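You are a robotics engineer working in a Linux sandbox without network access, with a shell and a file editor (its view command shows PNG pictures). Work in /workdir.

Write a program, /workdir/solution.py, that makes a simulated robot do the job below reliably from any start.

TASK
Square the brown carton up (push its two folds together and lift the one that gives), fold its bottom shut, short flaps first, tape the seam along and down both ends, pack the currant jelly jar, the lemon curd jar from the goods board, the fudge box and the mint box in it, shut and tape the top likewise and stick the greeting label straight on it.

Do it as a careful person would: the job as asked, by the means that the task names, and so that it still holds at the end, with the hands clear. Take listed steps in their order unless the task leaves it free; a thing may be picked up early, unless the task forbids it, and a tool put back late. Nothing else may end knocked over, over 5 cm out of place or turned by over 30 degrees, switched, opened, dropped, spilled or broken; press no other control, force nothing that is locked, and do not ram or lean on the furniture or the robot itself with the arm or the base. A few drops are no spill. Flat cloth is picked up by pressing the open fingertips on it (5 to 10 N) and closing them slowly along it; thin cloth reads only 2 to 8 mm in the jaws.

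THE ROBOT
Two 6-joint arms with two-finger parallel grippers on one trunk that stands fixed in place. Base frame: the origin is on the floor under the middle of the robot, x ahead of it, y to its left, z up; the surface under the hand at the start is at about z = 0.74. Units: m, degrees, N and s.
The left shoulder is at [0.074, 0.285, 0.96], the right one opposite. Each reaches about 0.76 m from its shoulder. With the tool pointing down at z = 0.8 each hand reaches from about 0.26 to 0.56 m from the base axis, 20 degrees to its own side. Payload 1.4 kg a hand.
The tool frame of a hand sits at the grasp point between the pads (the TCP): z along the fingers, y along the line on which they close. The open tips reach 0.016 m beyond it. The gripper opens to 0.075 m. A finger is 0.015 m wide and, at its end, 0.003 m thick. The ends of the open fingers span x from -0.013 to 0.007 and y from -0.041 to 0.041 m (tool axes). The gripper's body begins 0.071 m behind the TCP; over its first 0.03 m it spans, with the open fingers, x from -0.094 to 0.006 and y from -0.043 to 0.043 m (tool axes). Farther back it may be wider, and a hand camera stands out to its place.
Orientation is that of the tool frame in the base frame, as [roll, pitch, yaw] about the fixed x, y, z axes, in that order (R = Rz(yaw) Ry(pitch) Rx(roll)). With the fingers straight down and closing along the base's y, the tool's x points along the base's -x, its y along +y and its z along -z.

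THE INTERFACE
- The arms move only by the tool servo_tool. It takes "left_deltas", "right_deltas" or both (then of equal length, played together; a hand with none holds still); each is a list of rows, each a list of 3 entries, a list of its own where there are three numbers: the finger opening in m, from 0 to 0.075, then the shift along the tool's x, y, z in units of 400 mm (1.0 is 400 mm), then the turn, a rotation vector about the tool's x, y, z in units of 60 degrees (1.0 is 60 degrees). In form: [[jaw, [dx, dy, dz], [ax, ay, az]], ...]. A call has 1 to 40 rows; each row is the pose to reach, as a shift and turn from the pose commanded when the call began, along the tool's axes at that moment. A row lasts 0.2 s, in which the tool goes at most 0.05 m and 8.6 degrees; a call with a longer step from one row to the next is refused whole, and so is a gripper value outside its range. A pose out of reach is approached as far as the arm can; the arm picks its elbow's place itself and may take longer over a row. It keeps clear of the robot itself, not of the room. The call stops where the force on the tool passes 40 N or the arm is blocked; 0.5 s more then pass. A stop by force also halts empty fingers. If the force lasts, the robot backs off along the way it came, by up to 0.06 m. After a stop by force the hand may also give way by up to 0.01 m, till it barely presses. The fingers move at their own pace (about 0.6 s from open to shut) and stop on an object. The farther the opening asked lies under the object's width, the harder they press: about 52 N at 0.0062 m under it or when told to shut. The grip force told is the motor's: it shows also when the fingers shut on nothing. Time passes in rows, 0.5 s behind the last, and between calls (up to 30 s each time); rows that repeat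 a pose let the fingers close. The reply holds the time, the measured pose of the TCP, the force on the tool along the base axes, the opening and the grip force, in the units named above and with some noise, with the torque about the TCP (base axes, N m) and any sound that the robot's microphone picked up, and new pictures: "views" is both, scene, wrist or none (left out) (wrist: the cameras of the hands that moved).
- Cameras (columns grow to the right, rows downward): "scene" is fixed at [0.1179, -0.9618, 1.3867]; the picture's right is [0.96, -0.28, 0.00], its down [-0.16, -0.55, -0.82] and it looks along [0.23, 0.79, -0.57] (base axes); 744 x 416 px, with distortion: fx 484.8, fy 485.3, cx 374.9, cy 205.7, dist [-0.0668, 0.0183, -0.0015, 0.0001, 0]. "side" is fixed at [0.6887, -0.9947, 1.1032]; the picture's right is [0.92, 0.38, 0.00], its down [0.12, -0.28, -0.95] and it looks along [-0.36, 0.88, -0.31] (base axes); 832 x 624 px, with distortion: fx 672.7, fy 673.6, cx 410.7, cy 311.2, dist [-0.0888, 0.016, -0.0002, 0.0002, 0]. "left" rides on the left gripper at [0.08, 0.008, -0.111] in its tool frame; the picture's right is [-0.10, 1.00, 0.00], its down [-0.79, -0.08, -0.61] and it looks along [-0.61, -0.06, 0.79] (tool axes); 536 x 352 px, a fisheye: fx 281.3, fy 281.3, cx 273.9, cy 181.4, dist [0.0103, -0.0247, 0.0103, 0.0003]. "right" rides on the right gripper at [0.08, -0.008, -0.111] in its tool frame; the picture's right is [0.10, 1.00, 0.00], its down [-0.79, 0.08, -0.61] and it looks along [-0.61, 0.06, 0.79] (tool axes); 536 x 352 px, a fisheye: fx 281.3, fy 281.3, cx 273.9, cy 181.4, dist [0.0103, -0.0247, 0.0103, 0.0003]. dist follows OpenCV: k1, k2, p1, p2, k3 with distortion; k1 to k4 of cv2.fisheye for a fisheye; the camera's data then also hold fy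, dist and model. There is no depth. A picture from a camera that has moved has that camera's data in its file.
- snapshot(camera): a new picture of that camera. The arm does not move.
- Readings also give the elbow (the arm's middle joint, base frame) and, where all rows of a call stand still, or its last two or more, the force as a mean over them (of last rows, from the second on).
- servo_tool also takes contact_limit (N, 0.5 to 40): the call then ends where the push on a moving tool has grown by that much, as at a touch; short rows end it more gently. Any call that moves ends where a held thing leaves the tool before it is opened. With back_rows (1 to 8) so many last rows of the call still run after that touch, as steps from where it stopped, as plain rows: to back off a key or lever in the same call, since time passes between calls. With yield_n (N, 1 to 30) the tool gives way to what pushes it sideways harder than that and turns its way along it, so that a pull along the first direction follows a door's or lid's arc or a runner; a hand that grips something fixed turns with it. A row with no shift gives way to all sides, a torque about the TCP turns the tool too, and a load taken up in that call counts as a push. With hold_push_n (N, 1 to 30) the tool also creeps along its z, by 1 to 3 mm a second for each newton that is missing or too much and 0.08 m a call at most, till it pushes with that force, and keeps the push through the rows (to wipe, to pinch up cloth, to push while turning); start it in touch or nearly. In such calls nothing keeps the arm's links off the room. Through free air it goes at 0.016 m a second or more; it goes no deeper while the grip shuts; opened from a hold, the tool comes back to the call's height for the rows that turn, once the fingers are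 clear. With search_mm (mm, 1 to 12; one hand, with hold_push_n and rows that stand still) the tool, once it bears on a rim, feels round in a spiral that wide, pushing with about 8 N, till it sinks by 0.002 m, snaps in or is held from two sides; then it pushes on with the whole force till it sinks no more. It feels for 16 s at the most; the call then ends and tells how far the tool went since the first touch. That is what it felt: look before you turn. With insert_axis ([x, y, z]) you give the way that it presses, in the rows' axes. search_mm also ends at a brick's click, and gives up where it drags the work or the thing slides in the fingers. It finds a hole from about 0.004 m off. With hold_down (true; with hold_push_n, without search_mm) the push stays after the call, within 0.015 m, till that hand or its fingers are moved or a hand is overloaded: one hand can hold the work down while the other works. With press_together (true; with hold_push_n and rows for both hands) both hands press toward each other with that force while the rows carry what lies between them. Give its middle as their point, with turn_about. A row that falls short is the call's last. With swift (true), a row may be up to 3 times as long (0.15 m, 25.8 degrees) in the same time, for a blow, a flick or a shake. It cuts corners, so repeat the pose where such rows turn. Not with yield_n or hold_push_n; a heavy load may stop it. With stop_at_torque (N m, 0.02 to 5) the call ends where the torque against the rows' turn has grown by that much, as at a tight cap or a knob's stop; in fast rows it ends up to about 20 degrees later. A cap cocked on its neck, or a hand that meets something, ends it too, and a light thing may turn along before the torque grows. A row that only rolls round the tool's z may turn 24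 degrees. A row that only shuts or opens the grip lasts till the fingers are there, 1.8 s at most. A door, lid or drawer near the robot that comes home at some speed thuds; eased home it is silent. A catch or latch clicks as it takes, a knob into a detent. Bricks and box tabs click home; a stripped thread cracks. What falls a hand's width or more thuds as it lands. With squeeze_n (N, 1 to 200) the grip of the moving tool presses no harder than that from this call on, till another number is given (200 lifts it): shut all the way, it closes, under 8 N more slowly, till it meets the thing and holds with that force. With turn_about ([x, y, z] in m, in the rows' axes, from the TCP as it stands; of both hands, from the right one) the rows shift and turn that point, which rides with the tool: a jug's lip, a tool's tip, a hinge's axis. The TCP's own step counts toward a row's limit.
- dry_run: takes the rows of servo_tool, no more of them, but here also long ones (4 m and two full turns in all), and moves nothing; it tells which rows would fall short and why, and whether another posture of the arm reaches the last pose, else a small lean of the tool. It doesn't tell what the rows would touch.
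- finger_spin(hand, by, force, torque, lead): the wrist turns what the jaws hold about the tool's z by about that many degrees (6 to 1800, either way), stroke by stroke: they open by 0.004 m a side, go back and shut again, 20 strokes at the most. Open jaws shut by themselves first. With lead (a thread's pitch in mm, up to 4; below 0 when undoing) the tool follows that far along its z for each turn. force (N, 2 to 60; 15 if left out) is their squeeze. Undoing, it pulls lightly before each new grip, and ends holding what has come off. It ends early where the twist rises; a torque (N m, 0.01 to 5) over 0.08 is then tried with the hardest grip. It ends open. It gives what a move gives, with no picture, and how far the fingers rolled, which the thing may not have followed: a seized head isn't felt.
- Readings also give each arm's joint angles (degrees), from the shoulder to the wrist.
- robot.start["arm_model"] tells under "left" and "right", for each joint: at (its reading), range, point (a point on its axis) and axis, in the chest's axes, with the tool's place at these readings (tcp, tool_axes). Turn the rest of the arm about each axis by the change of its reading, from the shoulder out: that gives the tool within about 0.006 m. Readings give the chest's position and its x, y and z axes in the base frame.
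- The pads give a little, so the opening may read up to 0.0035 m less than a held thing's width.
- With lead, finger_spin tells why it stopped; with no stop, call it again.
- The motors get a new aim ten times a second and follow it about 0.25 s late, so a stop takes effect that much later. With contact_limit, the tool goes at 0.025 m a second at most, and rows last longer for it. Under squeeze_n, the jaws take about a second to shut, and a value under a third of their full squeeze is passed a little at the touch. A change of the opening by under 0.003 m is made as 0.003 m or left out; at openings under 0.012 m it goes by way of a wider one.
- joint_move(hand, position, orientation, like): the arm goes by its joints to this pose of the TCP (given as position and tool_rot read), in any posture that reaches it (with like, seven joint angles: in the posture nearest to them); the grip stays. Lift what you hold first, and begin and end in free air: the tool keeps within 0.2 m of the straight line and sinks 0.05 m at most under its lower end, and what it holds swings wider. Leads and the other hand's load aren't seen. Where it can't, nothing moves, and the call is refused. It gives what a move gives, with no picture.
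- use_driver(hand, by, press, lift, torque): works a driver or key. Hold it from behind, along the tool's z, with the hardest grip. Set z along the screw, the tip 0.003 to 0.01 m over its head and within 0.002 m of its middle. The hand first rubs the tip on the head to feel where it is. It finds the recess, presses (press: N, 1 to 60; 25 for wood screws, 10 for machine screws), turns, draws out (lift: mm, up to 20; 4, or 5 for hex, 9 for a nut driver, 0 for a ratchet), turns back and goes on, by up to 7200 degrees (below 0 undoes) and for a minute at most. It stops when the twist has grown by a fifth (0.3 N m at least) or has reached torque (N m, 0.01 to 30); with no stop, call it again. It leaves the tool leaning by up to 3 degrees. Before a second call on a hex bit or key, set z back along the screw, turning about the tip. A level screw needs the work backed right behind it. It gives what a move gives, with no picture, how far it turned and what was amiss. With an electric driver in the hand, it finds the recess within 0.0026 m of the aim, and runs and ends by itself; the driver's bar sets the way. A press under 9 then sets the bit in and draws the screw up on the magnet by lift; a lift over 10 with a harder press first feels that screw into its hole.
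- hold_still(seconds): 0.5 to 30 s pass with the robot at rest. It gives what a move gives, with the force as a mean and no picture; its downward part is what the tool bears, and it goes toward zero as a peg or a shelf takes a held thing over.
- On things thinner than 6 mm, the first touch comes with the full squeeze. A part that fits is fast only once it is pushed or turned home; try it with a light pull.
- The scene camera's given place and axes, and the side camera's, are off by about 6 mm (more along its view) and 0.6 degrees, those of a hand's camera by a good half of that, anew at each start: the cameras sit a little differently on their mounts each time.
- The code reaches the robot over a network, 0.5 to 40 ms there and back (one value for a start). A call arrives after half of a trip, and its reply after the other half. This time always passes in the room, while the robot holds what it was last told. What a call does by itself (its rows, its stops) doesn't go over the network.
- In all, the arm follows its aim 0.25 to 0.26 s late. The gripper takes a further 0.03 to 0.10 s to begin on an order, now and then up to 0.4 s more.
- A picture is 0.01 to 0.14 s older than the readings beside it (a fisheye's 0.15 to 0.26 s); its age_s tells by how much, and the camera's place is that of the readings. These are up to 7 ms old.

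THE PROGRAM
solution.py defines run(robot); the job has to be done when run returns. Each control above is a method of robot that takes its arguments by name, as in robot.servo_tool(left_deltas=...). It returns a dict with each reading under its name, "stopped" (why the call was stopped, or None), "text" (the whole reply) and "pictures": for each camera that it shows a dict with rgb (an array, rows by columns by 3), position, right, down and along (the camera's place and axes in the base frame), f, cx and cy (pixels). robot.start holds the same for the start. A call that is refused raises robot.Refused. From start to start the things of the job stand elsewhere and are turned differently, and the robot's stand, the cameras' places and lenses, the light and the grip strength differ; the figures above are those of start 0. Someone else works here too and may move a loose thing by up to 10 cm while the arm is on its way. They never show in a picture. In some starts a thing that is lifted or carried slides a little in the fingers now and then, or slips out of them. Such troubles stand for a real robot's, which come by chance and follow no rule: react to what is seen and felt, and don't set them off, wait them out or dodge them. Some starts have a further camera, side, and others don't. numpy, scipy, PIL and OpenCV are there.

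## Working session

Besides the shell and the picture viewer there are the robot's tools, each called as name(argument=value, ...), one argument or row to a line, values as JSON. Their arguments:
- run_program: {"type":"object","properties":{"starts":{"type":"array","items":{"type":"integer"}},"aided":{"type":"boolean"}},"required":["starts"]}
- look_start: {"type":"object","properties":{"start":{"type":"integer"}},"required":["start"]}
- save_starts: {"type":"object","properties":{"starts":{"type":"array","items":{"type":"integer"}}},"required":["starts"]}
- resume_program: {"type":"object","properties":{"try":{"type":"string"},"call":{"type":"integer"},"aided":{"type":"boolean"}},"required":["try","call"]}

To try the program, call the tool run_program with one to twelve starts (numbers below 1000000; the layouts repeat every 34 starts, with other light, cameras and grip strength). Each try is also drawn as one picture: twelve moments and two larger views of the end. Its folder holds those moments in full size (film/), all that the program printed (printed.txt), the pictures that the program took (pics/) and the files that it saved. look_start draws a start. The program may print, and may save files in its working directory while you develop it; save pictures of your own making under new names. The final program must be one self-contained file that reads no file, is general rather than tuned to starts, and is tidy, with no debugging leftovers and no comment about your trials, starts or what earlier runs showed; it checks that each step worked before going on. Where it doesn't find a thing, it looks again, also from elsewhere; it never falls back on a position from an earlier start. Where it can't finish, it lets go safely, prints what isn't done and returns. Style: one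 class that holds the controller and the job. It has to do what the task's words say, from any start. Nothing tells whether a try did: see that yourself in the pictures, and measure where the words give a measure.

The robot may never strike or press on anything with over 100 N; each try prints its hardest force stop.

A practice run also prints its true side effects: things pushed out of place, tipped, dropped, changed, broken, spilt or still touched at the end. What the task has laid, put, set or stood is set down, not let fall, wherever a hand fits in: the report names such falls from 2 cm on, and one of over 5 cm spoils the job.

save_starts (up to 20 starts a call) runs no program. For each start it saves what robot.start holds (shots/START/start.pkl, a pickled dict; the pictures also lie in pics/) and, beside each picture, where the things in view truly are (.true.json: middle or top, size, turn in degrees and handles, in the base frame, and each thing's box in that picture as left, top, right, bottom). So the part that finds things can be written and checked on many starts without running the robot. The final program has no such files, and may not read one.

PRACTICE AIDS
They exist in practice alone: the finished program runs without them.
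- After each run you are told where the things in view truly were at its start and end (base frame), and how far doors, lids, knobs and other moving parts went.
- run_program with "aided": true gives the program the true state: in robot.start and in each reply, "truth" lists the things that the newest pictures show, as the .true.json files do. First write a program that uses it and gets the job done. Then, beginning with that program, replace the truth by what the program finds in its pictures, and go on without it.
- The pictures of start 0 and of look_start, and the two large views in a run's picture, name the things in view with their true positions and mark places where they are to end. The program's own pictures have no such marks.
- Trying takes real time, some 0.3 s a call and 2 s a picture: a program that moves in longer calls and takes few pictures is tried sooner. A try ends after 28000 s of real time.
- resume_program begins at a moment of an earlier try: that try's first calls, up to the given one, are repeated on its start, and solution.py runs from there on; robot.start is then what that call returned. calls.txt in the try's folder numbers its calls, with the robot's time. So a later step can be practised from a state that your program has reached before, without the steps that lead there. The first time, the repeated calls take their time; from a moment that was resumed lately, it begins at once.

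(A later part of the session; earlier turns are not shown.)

```bash
cd /workdir; cat src/20_move.py src/30_cam.py src/50_fit.py
```

```text
    # ------------------------------------------------------------------ motion

    def command(self, hand, q):
        """The pose to send so that the soft arm comes to rest at the true joint angles q."""
        q = (q - self.offset[hand] - self.give(hand, q) + self.trim[hand] + JOINT_LAG * self.sense[hand]
             + self.burden(hand, q) / JOINT_STIFFNESS)
        q = np.clip(q, JOINT_RANGE[:, 0] + 0.01, JOINT_RANGE[:, 1] - 0.01)
        return inverse(self.stand[hand]) @ self.forward(hand, q)

    def play(self, paths, hold=0, push=None, **options):
        """Run joint paths of equal length, a row for each entry; False if the robot stopped short.

        push gives for each hand the force (N) that it is to exert by the end, or a list of forces along the way.
        """
        rows = {}
        for hand, path in paths.items():
            rows[hand], last = [], self.goal[hand]
            forces = np.vstack([self.push[hand], (push or {}).get(hand, self.push[hand])])
            for k, q in enumerate(list(path) + [path[-1]] * hold):
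                at = (len(forces) - 1) * (k + 1) / len(path)
                self.push[hand] = np.array([np.interp(at, np.arange(len(forces)), part) for part in forces.T])
                self.sense[hand] = np.clip(self.sense[hand] + (q - last) / JOINT_LAG, -1, 1)
                rows[hand].append(self.command(hand, q))
                last = q
        if not self.send(rows, **options):
            return False
        for hand, path in paths.items():
            self.goal[hand] = path[-1]
        return True

    def send(self, rows, **options):
        rows = self.thinned(rows)
        count = len(next(iter(rows.values())))
        size = -(-count // -(-count // 40))
        for first in range(0, count, size):
            deltas = {}
            for hand, poses in rows.items():
                local = inverse(self.sent[hand]) @ np.array(poses[first:first + size])
                deltas[hand + "_deltas"] = [
                    [float(self.jaw[hand]), (t[:3, 3] / 0.4).tolist(), (np.degrees(rotvec(t[:3, :3])) / 60).tolist()]
                    for t in local]
            self.reply = self.robot.servo_tool(**deltas, **options)
            for line in re.findall("heard: (.*)", self.reply["text"]):
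                self.sounds += re.findall("[a-z]+", line)
            if self.reply["stopped"] or "out of reach" in self.reply["text"]:
                self.resync(HANDS if self.reply["stopped"] else rows)
                return False
            for hand in rows:
                self.sent[hand] = rows[hand][first:first + size][-1]
        return True

    def thinned(self, rows):
        """The same rows with more put in wherever a step is longer than the robot takes."""
        out = {hand: [] for hand in rows}
        last = {hand: self.sent[hand] for hand in rows}
        for step in zip(*rows.values()):
            step = dict(zip(rows, step))
            count = max(self.row_count(last[hand], step[hand], 0.245, 42) for hand in rows)
            for hand in rows:
                out[hand] += [blend(last[hand], step[hand], (i + 1) / count) for i in range(count)]
            last = step
        return out

    @staticmethod
    def row_count(a, b, speed, turn_speed):
        shift = np.linalg.norm(b[:3, 3] - a[:3, 3]) / speed
        turn = np.degrees(np.linalg.norm(rotvec(b[:3, :3] @ a[:3, :3].T))) / turn_speed
        return max(1, int(np.ceil(max(shift, turn) / 0.2 - 1e-6)))

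    def resync(self, hands):
        """After a stop the robot's aim is about where the arm stands."""
        for hand in hands:
            self.push[hand] = np.zeros(3)
            self.sent[hand], self.goal[hand] = self.read_pose(hand), self.joints(hand)
            self.trim[hand], self.sense[hand] = np.zeros(6), np.zeros(6)

    def line(self, left=None, right=None, speed=0.1, turn_speed=35, **options):
        """Move through tool poses in straight pieces; given both, the hands keep in step."""
        stops = {h: np.reshape(p, (-1, 4, 4)) for h, p in zip(HANDS, (left, right)) if p is not None}
        paths, last = {h: [] for h in stops}, {h: self.aimed(h) for h in stops}
        for step in zip(*stops.values()):
            step = dict(zip(stops, step))
            count = max(self.row_count(last[h], step[h], speed, turn_speed) for h in stops)
            for h in stops:
                q, margin = self.solve(h, np.array([blend(last[h], step[h], (i + 1) / count) for i in range(count)]))
                if margin.min() < -6:
                    raise Unfinished(f"a place is out of the {h} arm's reach")
                paths[h] += list(q)
            last = step
        return self.play(paths, **options)

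    def sweep(self, corners, speed=0.22, **options):
        """Move one or both arms through joint-space corners."""
        paths = {}
        for hand, points in corners.items():
            q = np.vstack([np.linspace(a, b, 30)[1:] for a, b in zip(points, points[1:])])
            q = np.vstack([points[0], q])
            tools = self.forward(hand, q)
            shift = np.linalg.norm(np.diff(tools[:, :3, 3], axis=0), axis=1) / speed
            turn = np.linalg.norm(rotvec(tools[1:, :3, :3] @ np.swapaxes(tools[:-1, :3, :3], 1, 2)), axis=1) / 0.68
            paths[hand] = (q, np.r_[0, np.cumsum(np.maximum(shift, turn) + 1e-9)])
        count = int(max(clock[-1] for _, clock in paths.values()) / 0.2) + 1
        return self.play({hand: np.array([np.interp(np.linspace(0, clock[-1], count + 1)[1:], clock, q[:, j])
                                          for j in range(6)]).T for hand, (q, clock) in paths.items()}, **options)

    def go(self, hand, tool, jaw=None, speed=0.22, hold=0, **options):
        """Bring a hand to a pose by a way that keeps clear of all obstacles."""
        target, margin = self.solve(hand, tool)
        if margin < -2:
            raise Unfinished(f"a place is out of the {hand} arm's reach")
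        widest = self.jaw[hand] if jaw is None else max(jaw, self.jaw[hand])
        corners = self.route(hand, target, jaw=widest, **options)
        self.jaw[hand] = self.jaw[hand] if jaw is None else jaw
        self.trim[hand] = np.zeros(6)
        if not self.sweep({hand: corners}, speed, hold=hold):
            raise Unfinished(f"the {hand} arm was stopped on its way")

    def settle(self, *hands, within=0.002, tries=2):
        """Shake the joints' friction out of free hands until they stand where they were asked to."""
        for attempt in range(tries):
            off = [h for h in hands if np.linalg.norm(self.miss(h)) > within]
            if not off:
                return
            rows = {}
            for hand in off:
                self.trim[hand] += 0.6 * (self.goal[hand] - self.joints(hand)) * (attempt > 0)
                way = np.where(self.sense[hand] < 0, -1, 1)
                self.sense[hand] = np.zeros(6)
                rows[hand] = [self.command(hand, self.goal[hand] - size * way * JOINT_LAG)
                              for size in (2.3, -2.3, 1.8, -1.5, 1.2, -1.0, 0)]
            self.send(rows)

    def lean(self, rows=4, **push):
        """Let standing hands exert forces."""
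        return self.play({hand: [self.goal[hand]] * rows for hand in push}, push=push)

    def miss(self, hand):
        """How far the tool stands from where it was asked to."""
        return self.tool(hand)[:3, 3] - self.aimed(hand)[:3, 3]

    def grip(self, hand, jaw, rows=4, **options):
        self.jaw[hand] = jaw
        self.play({hand: [self.goal[hand]]}, hold=rows - 1, **options)
        return self.width(hand)

    def rest(self, *hands):
        """Take hands out of the way, high on their own sides."""
        for hand in hands:
            self.go(hand, self.forward(hand, np.radians(REST[hand])))

    def make_way(self, hand, tools):
        """Send the other arm to rest if it stands near poses that this one is to take."""
        if self.apart(hand, *self.arm_balls(hand, self.solve(hand, tools)[0])).min() < 0.06:
            self.rest(MATE[hand])

    def point(self, hand, local=TIP * UP):
        """Where a point of the tool is now."""
        return place(self.tool(hand), local)
    # ------------------------------------------------------------------ cameras

    def view(self, name, picture):
        """A picture with its lens and its true pose as far as that is known."""
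        axes = np.array([picture["right"], picture["down"], picture["along"]]).T
        given = pose(picture["position"], Rotation.from_matrix(axes).as_matrix())
        view = SimpleNamespace(
            name=name, rgb=picture["rgb"], mask=None, fields={}, fisheye=picture.get("model") == "fisheye",
            focal=np.array([picture["f"], picture.get("fy", picture["f"])]),
            centre=np.array([picture["cx"], picture["cy"]]), lens=np.array(picture.get("dist", [0] * 5), float),
            read={h: self.joints(h) - self.offset[h] for h in HANDS}, jaw={h: self.width(h) for h in HANDS})
        if name in HANDS:
            self.mount.setdefault(name, inverse(self.read_pose(name)) @ given)
        else:
            self.fixed.setdefault(name, given)
        return self.located(view)

    def located(self, view):
        name = view.name
        if name in HANDS:
            view.frame = self.forward(name, view.read[name] + self.offset[name]) @ self.mount[name]
        else:
            view.frame = self.fixed[name]
        return view

    def snap(self, name):
        return self.view(name, self.robot.snapshot(camera=name)["pictures"][name])

    @staticmethod
    def project(view, points):
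        """Pixels of base-frame points."""
        p = (np.asarray(points, float) - view.frame[:3, 3]) @ view.frame[:3, :3]
        k = view.lens
        if view.fisheye:
            r = np.hypot(p[..., 0], p[..., 1]) + 1e-12
            t = np.minimum(np.arctan2(r, p[..., 2]), 1.5)
            xy = p[..., :2] * (t * np.polyval([k[3], k[2], k[1], k[0], 1], t * t) / r)[..., None]
        else:
            x, y = np.moveaxis(p[..., :2] / np.maximum(p[..., 2:], 1e-3), -1, 0)
            r2 = np.minimum(x * x + y * y, 2)
            gain = np.polyval([k[4], k[1], k[0], 1], r2)
            xy = np.stack([x * gain + 2 * k[2] * x * y + k[3] * (r2 + 2 * x * x),
                           y * gain + k[2] * (r2 + 2 * y * y) + 2 * k[3] * x * y], -1)
        return xy * view.focal + view.centre

    @staticmethod
    def rays(view, pixels):
        """Base-frame directions of pixels."""
        matrix = np.array([[view.focal[0], 0, view.centre[0]], [0, view.focal[1], view.centre[1]], [0, 0, 1]])
        undistort = cv2.fisheye.undistortPoints if view.fisheye else cv2.undistortPoints
        xy = undistort(np.asarray(pixels, float).reshape(-1, 1, 2), matrix, view.lens).reshape(-1, 2)
        return unit(np.c_[xy, np.ones(len(xy))]) @ view.frame[:3, :3].T

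    def on_level(self, view, pixels, z):
        """Where the rays of pixels meet the level z."""
        rays = self.rays(view, pixels)
        return view.frame[:3, 3] + rays * ((z - view.frame[2, 3]) / np.minimum(rays[:, 2], -1e-3))[:, None]

    def unhidden(self, view):
        """Mask of the pixels that show neither the robot's arms nor the lens's dark corners."""
        mask = np.ones(view.rgb.shape[:2], np.uint8)
        for hand in HANDS:
            load, self.load[hand] = self.load[hand], None
            centres, radii = self.arm_balls(hand, view.read[hand] + self.offset[hand], view.jaw[hand])
            self.load[hand] = load
            away = centres - view.frame[:3, 3]
            far = np.linalg.norm(away, axis=1)
            seen = (away @ view.frame[:3, 2] > 0.25 * far) & (far > 0.075)
            grow = 0.004 if hand == view.name else 0.012
            for (u, v), r in zip(self.project(view, centres[seen]), (1.25 * radii[seen] + grow) / far[seen]):
                cv2.circle(mask, (int(u), int(v)), int(r * view.focal[0]), 0, -1)
        if view.fisheye:
            v, u = np.indices(mask.shape)
            mask[np.hypot(u - view.centre[0], v - view.centre[1]) > 1.03 * view.focal[0]] = 0
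        return mask

    def resample(self, view, points, image=None):
        """The picture's values at a grid of base-frame points, and where these are in plain view."""
        if view.mask is None:
            view.mask = self.unhidden(view)
        uv = self.project(view, points).astype(np.float32)
        ahead = (points - view.frame[:3, 3]) @ view.frame[:3, 2] > 0.01
        values = cv2.remap(view.rgb if image is None else image, uv[..., 0], uv[..., 1], cv2.INTER_LINEAR,
                           borderMode=cv2.BORDER_REPLICATE)
        return values, (cv2.remap(view.mask, uv[..., 0], uv[..., 1], cv2.INTER_NEAREST) > 0) & ahead

    @staticmethod
    def grid(frame, x_range, y_range, step):
        """Points of a frame's xy plane; rows run along its x, columns along its y."""
        x, y = np.meshgrid(np.arange(*x_range, step), np.arange(*y_range, step), indexing="ij")
        return place(frame, np.stack([x, y, 0 * x], -1))


    # ------------------------------------------------------------------ matching shapes to pictures

    @staticmethod
    def tones(rgb):
        """Redness, blueness and lightness of colours, on a log scale."""
        return np.log(rgb.astype(np.float32) + 10) @ np.float32([[1, 0, 0], [-1, -1, 1], [0, 1, 0]])

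    def slopes(self, rgb):
        """Colour gradients as complex numbers (down the rows + i along them), in units of the picture's grain."""
        tones = cv2.GaussianBlur(self.tones(rgb) * np.float32([1.5, 1.5, 1]), (0, 0), 0.9)
        slopes = cv2.Sobel(tones, -1, 0, 1) + np.complex64(1j) * cv2.Sobel(tones, -1, 1, 0)
        return slopes / (2 * np.median(np.linalg.norm(slopes[::3, ::3], axis=-1)) + 0.004)

    @staticmethod
    def edge_field(slopes, floor=1.0):
        """Strength and doubled direction of the edges, much the same for faint and for strong ones."""
        field = (slopes ** 2).sum(-1) / (cv2.GaussianBlur((np.abs(slopes) ** 2).sum(-1), (0, 0), 2.5) + floor)
        field = np.dstack([field.real, field.imag]).astype(np.float32)
        return field - cv2.GaussianBlur(field, (0, 0), 8)

    @staticmethod
    def outline(parts, spacing=0.006):
        """Points and directions along the edges of boxes and the upper rims of round parts."""
        points, ways = [], []
        for part in parts:
            half = part.half
            if part.rounding:
                axes = spin(2, np.linspace(0, 360, int(9 * half[0] / spacing) + 6, endpoint=False))
                lines = [(axes @ (half * [1, 0, 1]), axes[..., 1])]
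            else:
                lines = []
                for axis, signs in itertools.product(np.flatnonzero(half > 0.005), [(1, 1), (1, -1), (-1, 1), (-1, -1)]):
                    count, way = int(2 * half[axis] / spacing), np.eye(3)[axis]
                    along = ((np.arange(count) + 0.5) * 2 / count - 1)[:, None] * way
                    if axis or signs[1] not in part.seamless:
                        lines.append((half * (np.insert(signs, axis, 0) + along), np.tile(way, (count, 1))))
            points += [place(part.frame, line) for line, _ in lines]
            ways += [way @ part.frame[:3, :3].T for _, way in lines]
        return np.vstack(points), np.vstack(ways)

    @staticmethod
    def in_sight(eye, points, solids):
        """Which points have no solid between them and the eye."""
        free = np.ones(len(points), bool)
        for solid in solids:
            start = (points - solid.frame[:3, 3]) @ solid.frame[:3, :3]
            way = (eye - points) @ solid.frame[:3, :3] + 1e-12
            half = solid.half - 0.0002 - np.array([0.3, 0.3, 0]) * solid.rounding
            times = np.array([(-half - start) / way, (half - start) / way])
            enter, leave = times.min(0).max(1), times.max(0).min(1)
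            free &= (enter > leave) | (leave < 0) | (enter > 1)
        return free

    def sighted(self, view, points, ways, solids):
        """Which edge points a picture shows, and the doubled direction across each edge there."""
        uv = self.project(view, points)
        along = (self.project(view, points + 0.001 * ways) - uv) @ [1j, 1]
        seen = self.resample(view, points[None])[1][0] & self.in_sight(view.frame[:3, 3], points, solids)
        seen &= np.abs(along) * np.linalg.norm(points - view.frame[:3, 3], axis=1) > 0.0003 * view.focal[0]
        across = -(along[seen] / np.abs(along[seen])) ** 2
        return seen, np.c_[across.real, across.imag]

    def support(self, view, points, across, blur=0.0):
        """How well edge points [option, point] lie on a picture's edges, blurred by so many metres."""
        if not view.fields:
            view.fields[0] = self.edge_field(self.slopes(view.rgb))
        width = round(blur * view.focal[0] / np.linalg.norm(points[0].mean(0) - view.frame[:3, 3]))
        if width not in view.fields:
            view.fields[width] = cv2.GaussianBlur(view.fields[0], (0, 0), width) * np.hypot(1, width / 1.3)
        values, seen = self.resample(view, points, view.fields[width])
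        return (values * across).sum(-1) * seen

    def occluders(self, name):
        return [box for key, box in self.obstacles.items() if not key.startswith((name, "table", "leaflet"))]

    def match(self, views, name, parts, frame, reach=0.012, turn=6.0, finest=0.0015, plane=np.eye(3)):
        """Slide and turn a shape in a plane until its edges lie on the pictures': its frame and how well it fits."""
        steps = np.array(list(itertools.product(range(-3, 4), range(-3, 4), range(-3, 4) if turn else [0]))) / 3
        while True:
            local, ways = self.outline(parts, 0.006 if reach < 0.006 else 0.012)
            frames = pose(frame[:3, 3] + steps * [reach, reach, 0] @ plane.T,
                          plane @ spin(2, steps[:, 2] * turn) @ plane.T @ frame[:3, :3])
            solids = self.posed(parts, frame) + self.occluders(name)
            total, count = np.zeros(len(steps)), 0
            for view in views:
                seen, across = self.sighted(view, place(frame, local), ways @ frame[:3, :3].T, solids)
                if seen.any():
                    total += self.support(view, place(frames, local[seen]), across, reach / 4).sum(1)
                    count += seen.sum()
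            frame = frames[np.argmax(total - 1e-6 * np.abs(steps).sum(1))]
            if reach < finest:
                return frame, total.max() / (count + 0.1 * len(local))
            reach, turn = reach / 2.5, turn / 2.5

    @staticmethod
    def posed(parts, frame):
        return [block(frame @ part.frame, 2 * part.half, part.rounding, part.seamless) for part in parts]

    def level_field(self, views, points):
        """The edges that all pictures agree on at a level grid of points."""
        total, weights = 0, 0.5
        for view in views:
            rgb, seen = self.resample(view, points)
            steep = unit(view.frame[:3, 3] - points)[..., 2]
            weight = cv2.erode(np.float32(seen * np.clip(3 * steep - 1, 0, 1)), np.ones((5, 5)))[..., None]
            if weight.any():
                tones = cv2.GaussianBlur(self.tones(rgb) * np.float32([1.5, 1.5, 1]), (0, 0), 0.7)
                slopes = cv2.Sobel(tones, -1, 0, 1) + np.complex64(1j) * cv2.Sobel(tones, -1, 1, 0)
                total = total + weight * slopes / np.hypot(np.linalg.norm(slopes, axis=-1, keepdims=True), 0.15)
                weights = weights + weight
        return self.edge_field(total / weights + np.zeros(points.shape), 0.03)

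    def likely_places(self, views, parts, frame, reach, turns):
        """Frames within reach of a given one at which a shape's top outline is seen, the likeliest first."""
        points, ways = self.outline(self.posed(parts, frame), 0.002)
        top = (points[:, 2] > points[:, 2].max() - 0.013) & (np.abs(ways[:, 2]) < 0.2)
        top &= self.in_sight(frame[:3, 3] + 50 * UP, points, self.posed(parts, frame))
        level, points, ways = points[top, 2].mean(), (points[top] - frame[:3, 3]) @ [1, 1j, 0], ways[top] @ [1, 1j, 0]
        step = max(0.002, np.abs(points).max() / 65)
        half = int(np.abs(points).max() / step) + 3
        far = np.broadcast_to(reach, 2) + half * step
        grid = self.grid(pose(np.r_[frame[:2, 3], level]), (-far[0], far[0]), (-far[1], far[1]), step)
        field = cv2.GaussianBlur(self.level_field(views, grid), (0, 0), 0.8)
        angles = np.arange(-turns, turns + 0.01, 2.5 * np.degrees(1 / half))
        scores = []
        for turn in np.exp(1j * np.radians(angles)):
            at, across = points * turn / step + half * (1 + 1j), -(ways * turn) ** 2 / len(points)
            pattern = np.zeros((2 * half + 1, 2 * half + 1, 2), np.float32)
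            np.add.at(pattern, (np.rint(at.real).astype(int), np.rint(at.imag).astype(int)), np.c_[across.real, across.imag])
            scores.append(cv2.matchTemplate(field, pattern, cv2.TM_CCORR))
        best, which = np.max(scores, 0), np.argmax(scores, 0)
        peaks = sorted(zip(*np.nonzero(best >= cv2.dilate(best, np.ones((9, 9))))), key=lambda at: -best[at])[:25]
        return [(pose(np.r_[grid[i + half, j + half, :2], frame[2, 3]], spin(2, angles[which[i, j]]) @ frame[:3, :3]),
                 best[i, j]) for i, j in peaks]

    def hue_share(self, views, frame, hues):
        """For points (in a frame) that should each have some hue: the least share of pictures that agree."""
        shares = [1.0]
        for hue, point in hues:
            points, agree = self.grid(pose(place(frame, point)), (-0.005, 0.006), (-0.005, 0.006), 0.005), [[0] * 3]
            for view in views:
                rgb, seen = self.resample(view, points)
                agree.append((self.tones(rgb[seen]) - self.wood[view.name]) @ HUES[hue] > 1)
            shares.append(np.concatenate(agree).mean())
        return min(shares)
```

```bash
cd /workdir; cat src/55_scene.py src/60_see.py src/70_square.py
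```

```text
    # ------------------------------------------------------------------ the things on the table

    def parts(self, name):
        return list(self.plates(self.shear, self.bends).values()) if name == "carton" else SHAPES[name][0]

    def forget(self, name):
        """A thing that is in the hand, or gone, is no obstacle."""
        self.obstacles = {key: box for key, box in self.obstacles.items() if not key.startswith(name)}

    def note(self, name, frame):
        """Record where a thing stands."""
        self.forget(name)
        self.at[name] = frame
        parts = self.plates(self.shear, self.bends) if name == "carton" else dict(enumerate(self.parts(name)))
        if name == "tape gun":
            parts["frame"] = block(pose([0.06, -0.035, 0.029], spin(2, -25)), [0.12, 0.05, 0.058])
        if name == "label":
            self.obstacles["feeder"] = block(frame @ pose([0.0255, 0, 0.037]), [0.118, 0.12, 0.074])
        self.obstacles.update(zip((f"{name} {key}" for key in parts), self.posed(parts.values(), frame)))

    def search(self, views, name, frame, reach, turns=None):
        """The best place for a thing within reach of a frame, or None where the pictures do not show it."""
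        parts, hues, period = SHAPES.get(name, (self.parts(name), [], 360))
        places = self.likely_places(views, parts, frame, reach, period / 2 if turns is None else turns)
        if name == "label":
            places += [(at @ pose(matrix=spin(2, 180)), score) for at, score in places]
        taken = [at[:2, 3] for other, at in self.at.items() if other not in (name, "carton", "goods board")]
        rated = [(score ** 2 * min(share + 0.1, 0.4), at) for at, score in places
                 if all(np.linalg.norm(at[:2, 3] - spot) > 0.045 for spot in taken)
                 for share in [self.hue_share(views, at, hues)] if share > 0.1]
        return max(rated, key=lambda pair: pair[0])[1] if rated else None

    def confirm(self, views, name, frame, reach=0.012):
        """A thing's exact frame if it stands within reach of the given one, else None."""
        if frame is None:
            return None
        parts, hues, period = SHAPES.get(name, (self.parts(name), [], 360))
        frame, fit = self.match(views, name, parts, frame, reach, 500 * reach * (period > 0))
        return frame if fit > 0.33 and self.hue_share(views, frame, hues) > 0.1 else None

    def take_stock(self, views, points):
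        """Find the table's edge, the leaflet and all the things of the job."""
        wood = self.grid(pose(TABLE * UP), (0.35, 0.65), (-0.6, 0.3), 0.01)
        for hand in HANDS:
            samples = [self.resample(view, wood) for view in views if view.name == hand]
            self.wood[hand] = np.median(np.vstack([self.tones(rgb[seen]) for rgb, seen in samples]), 0)
        nearest = np.sort(points[self.on_table(points, True), 0])[2]
        rim = self.grid(pose(TABLE * UP), (nearest - 0.07, nearest + 0.03), (-0.6, 0.2), 0.003)
        self.edge = rim[self.level_field(views, rim)[2:-6, :, 0].mean(1).argmax() + 2, 0, 0]
        self.obstacles["table"] = brick([self.edge + 0.5, 0, TABLE - 0.1], [1.0, 2.0, 0.2])
        self.note_leaflet(points)
        for name in ("tape gun", "label", "fudge box", "mint box", "currant jelly jar", "lemon curd jar", "carton"):
            start = pose([0.5, -0.15, TABLE + BOARD * (name in GOODS)])
            if name == "carton":
                start = self.lying(start)
            for spot in (None, (0.4, 0.15), (0.4, -0.4), (0.6, 0.1), (0.55, -0.25), (0.3, -0.1)):
                if spot:
                    views = views + [self.lookout("left" if spot[1] > -0.15 else "right", np.r_[spot, TABLE])]
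                frame = self.search(views, name, start, (0.35, 0.6))
                frame = self.confirm(views, name, frame, 0.005)
                if frame is not None:
                    self.note(name, frame)
                    break
            else:
                raise Unfinished(f"the {name} is not found")
        middle = pose(np.r_[np.mean([self.at[name][:2, 3] for name in GOODS], 0), TABLE], self.at["mint box"][:3, :3])
        self.note("goods board", self.match(views, "goods board", self.parts("goods board"), middle, 0.008, 3)[0])

    def note_leaflet(self, points):
        """The leaflet is the largest leaning plane among the points above the table."""
        points = points[(np.abs(points - [0.75, -0.3, TABLE + 0.17]) < [0.3, 0.4, 0.15]).all(1)]
        if len(points) < 30:
            return
        a, b, c = points[np.random.default_rng(0).integers(len(points), size=(3, 500))]
        normals = unit(np.cross(b - a, c - a) + 1e-9 * UP)
        inside = (np.abs(((points - a[:, None]) * normals[:, None]).sum(-1)) < 0.003) & (np.abs(normals[:, 2:]) < 0.8)
        points = points[inside[inside.sum(1).argmax()]]
        normal = np.linalg.svd(points - points.mean(0))[2][2]
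        face = pose(points.mean(0), aim(normal * np.sign(normal[2]), UP))
        low, high = np.percentile(place(inverse(face), points)[:, 1], [3, 97])
        middle = [(TABLE + 0.12 - face[2, 3]) / face[2, 0], (low + high) / 2, -0.05]
        self.obstacles["leaflet"] = block(face @ pose(middle), [0.38, max(high - low + 0.12, 0.47), 0.1])

    def lookout(self, hand, target, distance=0.3, steepness=60, earlier=(), dip=20):
        """Take a picture of a point from a clear posture, as unlike the earlier ones as can be."""
        azimuth = heading(target - self.base[hand])
        axes = attitude(*np.meshgrid(azimuth + np.arange(-75, 76, 15), np.arange(-45, 61, 15),
                                     np.arange(-120, 121, 30))).reshape(-1, 3, 3)
        sight = np.tile(axes @ spin(1, -dip)[:, 2], (2, 1))
        away = np.repeat([distance, 1.25 * distance], len(axes))
        eyes = target - away[:, None] * sight
        tools = pose(eyes - np.tile(axes @ self.mount[hand][:3, 3], (2, 1)), np.tile(axes, (2, 1, 1)))
        effort = np.abs(self.solve(hand, tools)[0] - self.goal[hand]).max(1)
        cost = (np.degrees(np.arcsin(-sight[:, 2])) - steepness) ** 2 / 40000 + 0.1 * (away - distance) + 0.004 * effort
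        for view in earlier:
            cost = cost + 0.05 * np.maximum(sight @ unit(target - view.frame[:3, 3]) - 0.6, 0)
        best = self.choose(hand, tools[:, None], cost, enough=0.045, jaw=0)[0]
        self.go(hand, tools[best], 0, hold=2)
        return self.snap(hand)

    def locate(self, name, hand):
        """Look a thing up afresh; it may have been moved."""
        views, last = [], self.at[name]
        for attempt in range(5):
            spot = last[:3, 3] + 0.04 * UP - (0.04 * last[:3, 0] if name == "tape gun" else 0)
            views.append(self.lookout(hand, spot, 0.24 + 0.05 * min(attempt, 2), earlier=views))
            frame = self.confirm(views, name, last)
            if frame is None and attempt:
                levels = {last[2, 3]} | ({TABLE, TABLE + BOARD} if name in GOODS else set())
                found = [self.search(views, name, shifted(last, (z - last[2, 3]) * UP), 0.1 + 0.03 * attempt)
                         for z in levels]
                frame = next((f for f in (self.confirm(views, name, at, 0.008) for at in found) if f is not None), None)
            if frame is not None:
                self.note(name, frame)
                return frame
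        raise Unfinished(f"the {name} is not found again")

    def reach_for(self, name, plan, jaw, back):
        """Bring an open hand just short of a thing and look that it is still there: the plan, made exact."""
        for attempt in range(4):
            frame, chosen = self.at[name], plan()
            hand, near = chosen.hand, backed(frame @ chosen.grip, back)
            self.make_way(hand, near)
            self.go(hand, near, jaw)
            self.settle(hand)
            seen = self.confirm([self.snap(hand)], name, frame, 0.008)
            if seen is not None:
                self.note(name, seen)
                return chosen
            self.line(**{hand: shifted(near, 0.03 * UP)})
            if np.abs(self.locate(name, hand) - frame)[:2, 3].max() < 0.005 and attempt:
                self.go(hand, near, jaw)
                self.settle(hand)
                return chosen
        raise Unfinished(f"the {name} is not where the hand looks for it")

    # ------------------------------------------------------------------ the carton's shape

    @staticmethod
    def wall(side, shear):
        """A wall's frame (x along it, y outward, z toward the top) in the carton's, and its length."""
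        sign, slant = 1 if side in ("front", "right") else -1, spin(2, shear)
        if side in ("front", "back"):
            middle, out, length = sign * WIDTH / 2 * slant[:, 1], sign * EY, LENGTH
        else:
            middle, out, length = sign * LENGTH / 2 * EX, sign * slant[:, 0], WIDTH
        return pose(middle + CARD / 2 * out, np.stack([np.cross(out, UP), out, UP], 1)), length

    def flap(self, end, side, angle, shear):
        """A flap's frame (x along its hinge, y outward, z toward its rim) in the carton's."""
        wall = self.wall(side, shear)[0] @ pose(matrix=spin(1, 90 - 90 * ENDS[end]))
        return wall @ pose(HINGE[side] * UP, spin(0, angle))

    def plates(self, shear, bends):
        """The carton's walls and flaps by name, in its own frame."""
        plates = {}
        for side in HINGE:
            wall, length = self.wall(side, shear)
            plates[side] = block(wall, [length, CARD, 2 * HINGE[side]], 0, [ENDS[e] for e in ENDS if abs(bends[e, side]) < 15])
            for end in ENDS:
                middle = self.flap(end, side, bends[end, side], shear) @ pose(FLAP / 2 * UP)
                plates[f"{end} {side}"] = block(middle, [length - 0.004, CARD, FLAP], 0, [-1])
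        return plates

    def lying(self, frame, shear=FLAT):
        """The carton's frame when it lies on its front wall, with the seam along a frame's x."""
        height = TABLE + CARD + WIDTH / 2 * np.cos(np.radians(shear))
        return pose(np.r_[frame[:2, 3], height], spin(2, heading(frame[:3, 0])) @ spin(0, -90))

    def agreement(self, views, parts, others=(), blur=0.001):
        """How much of the outline of some parts the pictures show."""
        points, ways = self.outline(parts)
        total = 0.0
        for view in views:
            seen, across = self.sighted(view, points, ways, list(parts) + list(others) + self.occluders("carton"))
            if seen.any():
                total += (self.support(view, points[None, seen], across, blur) - 0.1).sum()
        return total

    def sheared(self, frame, shear):
        """The carton's frame at another shear; a carton that lies keeps its lowest wall in place."""
        moved = (spin(2, self.shear) - spin(2, shear))[:, 1] * WIDTH / 2
        return frame @ pose(moved * np.round(-frame[2, 1]))

    def size_up(self, views, frame, reach=0.005, slack=0, flaps=()):
        """Fit the carton's place, its shear within some slack and some flaps' bends: its frame and how well it fits."""
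        def fitted(shear, finest):
            parts = list(self.plates(shear, self.bends).values())
            return self.match(views, "carton", parts, self.sheared(frame, shear), reach, 400 * reach, finest) + (shear,)

        for step, finest in ((7, 0.011), (2, 0.003)):
            shears = np.unique(np.clip(self.shear + step * np.arange(-(slack // step), slack // step + 1), -45, FLAT))
            frame, fit, self.shear = max((fitted(shear, finest) for shear in shears), key=lambda found: found[1])
            reach, slack = min(reach, 0.006), min(slack, 4)
            for key in flaps:
                name = " ".join(key)
                others = self.posed([p for k, p in self.plates(self.shear, self.bends).items() if k != name], frame)
                angles = np.arange(-12, 100, 4) if step > 2 else self.bends[key] + np.arange(-5, 6)
                self.bends[key] = max(angles, key=lambda angle: self.agreement(
                    views, self.posed([self.plates(self.shear, {**self.bends, key: angle})[name]], frame), others,
                    0.0002 * step) - 0.03 * abs(angle - self.bends[key]))
        return fitted(self.shear, 0.0015)[:2]

    def recognise(self, views, guesses, slack, flaps):
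        """Take the carton's place and shape from pictures, near one of some frames if need be; False if unsure."""
        shape = self.shear, self.bends

        def sized_up(frame, reach):
            self.shear, self.bends = shape[0], dict(shape[1])
            return self.size_up(views, frame, reach, slack, flaps) + (self.shear, self.bends)

        found = [sized_up(guesses[0], 0.025)]
        if found[0][1] < SURE + 0.15:
            shapes = [list(self.plates(shape[0] + more, shape[1]).values()) for more in ((0, -12, 12) if slack else (0,))]
            places = [self.match(views, "carton", parts, at, 0.015, 6, 0.016) for guess in guesses for parts in shapes
                      for at, _ in self.likely_places(views, parts, guess, 0.15, 90)[:8]]
            found += [sized_up(at, 0.015) for at, _ in sorted(places, key=lambda pair: -pair[1])[:3]]
        frame, fit, self.shear, self.bends = max(found, key=lambda entry: entry[1])
        self.last_fit = fit
        if fit > SURE:
            self.note("carton", frame)
        else:
            self.shear, self.bends = shape
        return fit > SURE

    def inspect(self, expected, slack=0, flaps=(), otherwise=()):
        """Measure the carton from fresh pictures; it may have slid, tipped or been moved."""
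        views = []
        self.note("carton", expected)
        for attempt in range(3):
            for hand in HANDS:
                views.append(self.lookout(hand, expected[:3, 3], 0.35 + 0.03 * attempt, 54, views, 27))
            views += [self.snap("scene")] if attempt == 1 else []
            if self.recognise(views, [expected, *otherwise], slack + 21 * attempt * (slack > 0), flaps):
                return
        raise Unfinished("the carton is not as it should be")

    # ------------------------------------------------------------------ squaring up

    def ground(self, frame):
        """A frame on the table at a lying carton's left fold: x toward its right fold, y toward its top."""
        fold = place(frame, self.wall("front", self.shear)[0][:3, 3] - LENGTH / 2 * EX)
        return pose(np.r_[fold[:2], TABLE], spin(2, heading(frame[:3, 0])))

    @staticmethod
    def fold_arc(ground, angles):
        """Where a fingertip meets the right fold as the right wall is raised."""
        angles = np.asarray(angles, float)
        return place(ground, [LENGTH, -0.106, 0] + WIDTH * spin(1, -angles)[..., 0]) + 0.001 * UP

    def room(self, points, but=("carton",)):
        """Least distance of points [..., point] from the things on the table."""
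        others = [box for name, box in self.obstacles.items() if not name.startswith(but + ("table",))]
        return np.min([self.distance(points, box).min(-1) for box in others], 0)

    def plan_squaring(self, frame):
        """The left fingertip pins the strip of the front flap that sticks out, the right one swings the fold up."""
        ground = self.ground(frame)
        along, lean, tilt, roll = options([0.12, 0.1, 0.08], [36, 41], np.arange(-49, 22, 7), [0, 180])
        axes = spin(1, tilt) @ spin(0, lean) @ DOWN @ spin(2, roll)
        corner = np.c_[np.where(axes[:, 2, 0] < 0, 0.006, -0.005), 0.003 * np.sign(axes[:, 1, 1]), TIP + 0 * lean]
        pins = pose(np.outer(along, EX), axes) @ pose(-corner)
        steps = np.stack([ground @ shifted(pins, [0, y, 0.007]) for y in (-0.143, -0.123)], 1)
        swept = block(ground @ pose([0.13, 0.008, 0.08]), [0.46, 0.25, 0.16])
        cost = 0.03 * (0.12 - along) + 0.00003 * np.abs(tilt) + 0.0003 * (lean - 36)
        pin, pin_worth = self.choose("left", steps, cost, 0.008, jaw=0, skip=FINGERTIPS, ignore=["carton"],
                                     other=False, extra=[swept])
        lean, tilt, roll = options([8, 16, 24], np.arange(-50, 51, 10), [90, -90])
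        axes = ground[:3, :3] @ spin(0, tilt) @ spin(1, lean) @ DOWN @ spin(2, roll)
        arc = self.fold_arc(ground, [2, 2, 45, 90, 133]) + np.outer([0.015, 0, 0, 0, 0], ground[:3, 0])
        swing, swing_worth = self.stance("right", arc, axes, 0.00002 * np.abs(tilt) + 0.0001 * np.abs(lean - 16), 0.008,
                                         ignore=["carton"], other=self.solve("left", steps[pin, 1])[0])
        return SimpleNamespace(pin=pins[pin], corner=corner[pin], swing=swing, worth=min(pin_worth, swing_worth))

    def squaring_place(self):
        """The nearest place for the flat carton at which it can be squared and then picked up."""
        frame = self.at["carton"]
        x, y, yaw = options(np.arange(-0.1, 0.17, 0.02), np.arange(-0.12, 0.13, 0.02), np.arange(-135, -74, 7.5))
        turn = wrap(yaw - heading(frame[:3, 0]))
        effort = np.r_[0, 0.03 + np.hypot(x, y) + 0.0015 * np.abs(turn)]
        moves, turn = np.vstack([0 * UP, np.c_[x, y, 0 * x]]), np.r_[0, turn]
        rim = lattice(np.linspace(-0.18, 0.18, 11), [0], np.linspace(-0.128, 0.128, 9))
        overbent = lattice([1 / 3, 2 / 3, 1], np.linspace(-0.12, 0.12, 7)) @ [[-0.1, -0.11, 0], [0, 0, 1]] - 0.18 * EX
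        way = [pose(frame[:3, 3] + t * moves, spin(2, t * turn) @ frame[:3, :3]) for t in (0.25, 0.5, 0.75, 1)]
        frames, first = way[-1], min(self.room(place(frame, rim)), 0.015)
        slack = np.min([self.room(place(part, rim)) - first for part in way]
                       + [self.room(place(frames, overbent)) - 0.012, frames[:, 0, 3] - self.edge - 0.12], 0)
        rated = []
        for k in np.argsort(effort - 10 * np.minimum(slack, 0))[:150]:
            worth = min(slack[k] + 0.006, self.plan_squaring(frames[k]).worth)
            if worth > 0:
                tube, shear, self.shear = self.sheared(frames[k], SPRUNG), self.shear, SPRUNG
                worth = min(worth, self.plan_carry(tube, self.work_places("bottom")).worth)
                self.shear = shear
            if worth > 0.004:
                return frames[k]
            rated.append((worth - 0.01 * effort[k], k))
        return frames[max(rated)[1]]

    def drag(self, target):
        """Slide the flat carton toward a frame under two pressing fingertips, turning it by 45 degrees at most."""
        frame = self.at["carton"]
        share = 45 / max(45, abs(wrap(heading(target[:3, 0]) - heading(frame[:3, 0]))))
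        frames = [blend(frame, target, t) for t in np.linspace(0, share, 4)]
        spots = lattice(np.arange(-0.15, 0.16, 0.03), [-0.004], np.arange(-0.09, 0.1, 0.03))
        ways = np.stack([place(f, spots) for f in frames], 1)
        strain = {h: (np.abs(np.linalg.norm((ways - self.base[h])[..., :2], axis=-1) - 0.42).max(1) ** 2
                      + np.maximum(0.33 - ways[..., 0].min(1), 0)) for h in HANDS}
        apart = (ways[:, None, :, 1] - ways[None, :, :, 1]).min(-1)
        chosen = np.argmin(strain["left"][:, None] + strain["right"] + np.maximum(0.17 - apart, 0))
        ways, tools, other = dict(zip(HANDS, ways[list(divmod(chosen, len(spots)))])), {}, False
        for hand in HANDS:
            axes, _ = self.stance(hand, ways[hand], cost=0.02 * STANCES[:, 2, 2], ignore=["carton"], other=other)
            tools[hand] = tip_at(ways[hand], axes)
            other = self.solve(hand, tools[hand])[0]
        self.make_way("left", tools["left"])
        for hand in HANDS:
            self.go(hand, shifted(tools[hand][0], 0.015 * UP), 0)
        self.line(*(tools[h][0] for h in HANDS), speed=0.02)
        self.lean(left=-7 * UP, right=-7 * UP)
        push = {h: [2.5 * unit(ways[h][k + 1] - ways[h][k] + 1e-9) - 7 * UP for k in (0, 1, 2, 2)] for h in HANDS}
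        self.line(*(tools[h][1:] for h in HANDS), speed=0.04, push=push)
        self.lean(left=0 * UP, right=0 * UP)
        self.line(*(shifted(self.aimed(h), 0.04 * UP) for h in HANDS))
        self.inspect(frames[-1])

    def pin_and_swing(self, lift):
        """Open the lying carton past square, so that its creases set; give up where it slips or does not give."""
        frame = self.at["carton"]
        plan, ground, start = self.plan_squaring(frame), self.ground(frame), 90 - self.shear
        right, top = ground[:3, 0], ground[:3, 1]

        def pin(y, z):
            return ground @ shifted(plan.pin, [0, y, z + lift])

        def fold(angles, away=0.0):
            return tip_at(self.fold_arc(ground, angles) + away * unit(2 * right + UP), plan.swing)

        self.make_way("right", fold(start))
        self.go("right", shifted(fold(start, 0.025), 0.03 * UP), 0)
        self.go("left", pin(-0.143, 0.022), 0)
        self.line(left=pin(-0.14, 0.007), speed=0.03)
        self.settle("left", within=0.001)
        self.line(left=pin(-0.118, 0.008), speed=0.02, hold=1)
        self.bearing["left"] = plan.corner
        self.line(left=pin(-0.118, 0.005 - lift), speed=0.02, push={"left": -3 * UP})
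        self.lean(left=-12 * UP)
        seen, fit = self.size_up([self.snap(h) for h in HANDS], shifted(frame, 0.003 * top), 0.01)
        if fit > SURE:
            frame, ground = seen, self.ground(seen)
        self.line(right=shifted(fold(start), 0.012 * right), speed=0.04)
        self.settle("right")
        self.line(right=fold(start), speed=0.02)
        reached = start
        for angle in [start] + [a for a in (10, 20, 35, 55, 75, 95, 115, 133) if a > start + 4]:
            out, onward = (ground[:3, :3] @ spin(1, -angle)).T[[0, 2]]
            force = np.interp(angle, [0, 90, 110], [-7, -3, 0]) * out + np.interp(angle, [2, 20, 90], [0, 4, 3]) * onward
            went = self.line([self.aimed("left")], [fold(angle)], speed=0.06, hold=3 if angle == start else 1,
                             push={"right": force, "left": -12 * UP - (force @ right) * right})
            if not went or np.linalg.norm(self.miss("right")) > 0.03 or self.miss("right") @ out < -0.013:
                break
            reached = angle
        back = np.linspace(reached, max(reached - 48, start), 4)[1:]
        self.line(right=fold(back), speed=0.08, push={"right": [0 * UP] * 3})
        self.line(right=fold(back[-1], 0.04))
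        self.lean(left=0 * UP)
        self.line(left=shifted(self.aimed("left"), 0.02 * UP - 0.015 * top), speed=0.05)
        self.bearing["left"] = TIP * UP
        shear = min(self.shear, 148 - reached)
        frame, self.shear = self.sheared(frame, shear), shear
        self.inspect(frame, slack=21)

    def square(self):
        for lift in (0, -0.002, 0.002, -0.004, 0.004, 0):
            for stroke in range(5 if self.shear > 80 else 0):
                target = self.squaring_place()
                if np.abs(target - self.at["carton"]).max() < 0.001:
                    break
                self.drag(target)
            self.pin_and_swing(lift)
            if self.shear < 28:
                return
        raise Unfinished("the carton does not open")
```

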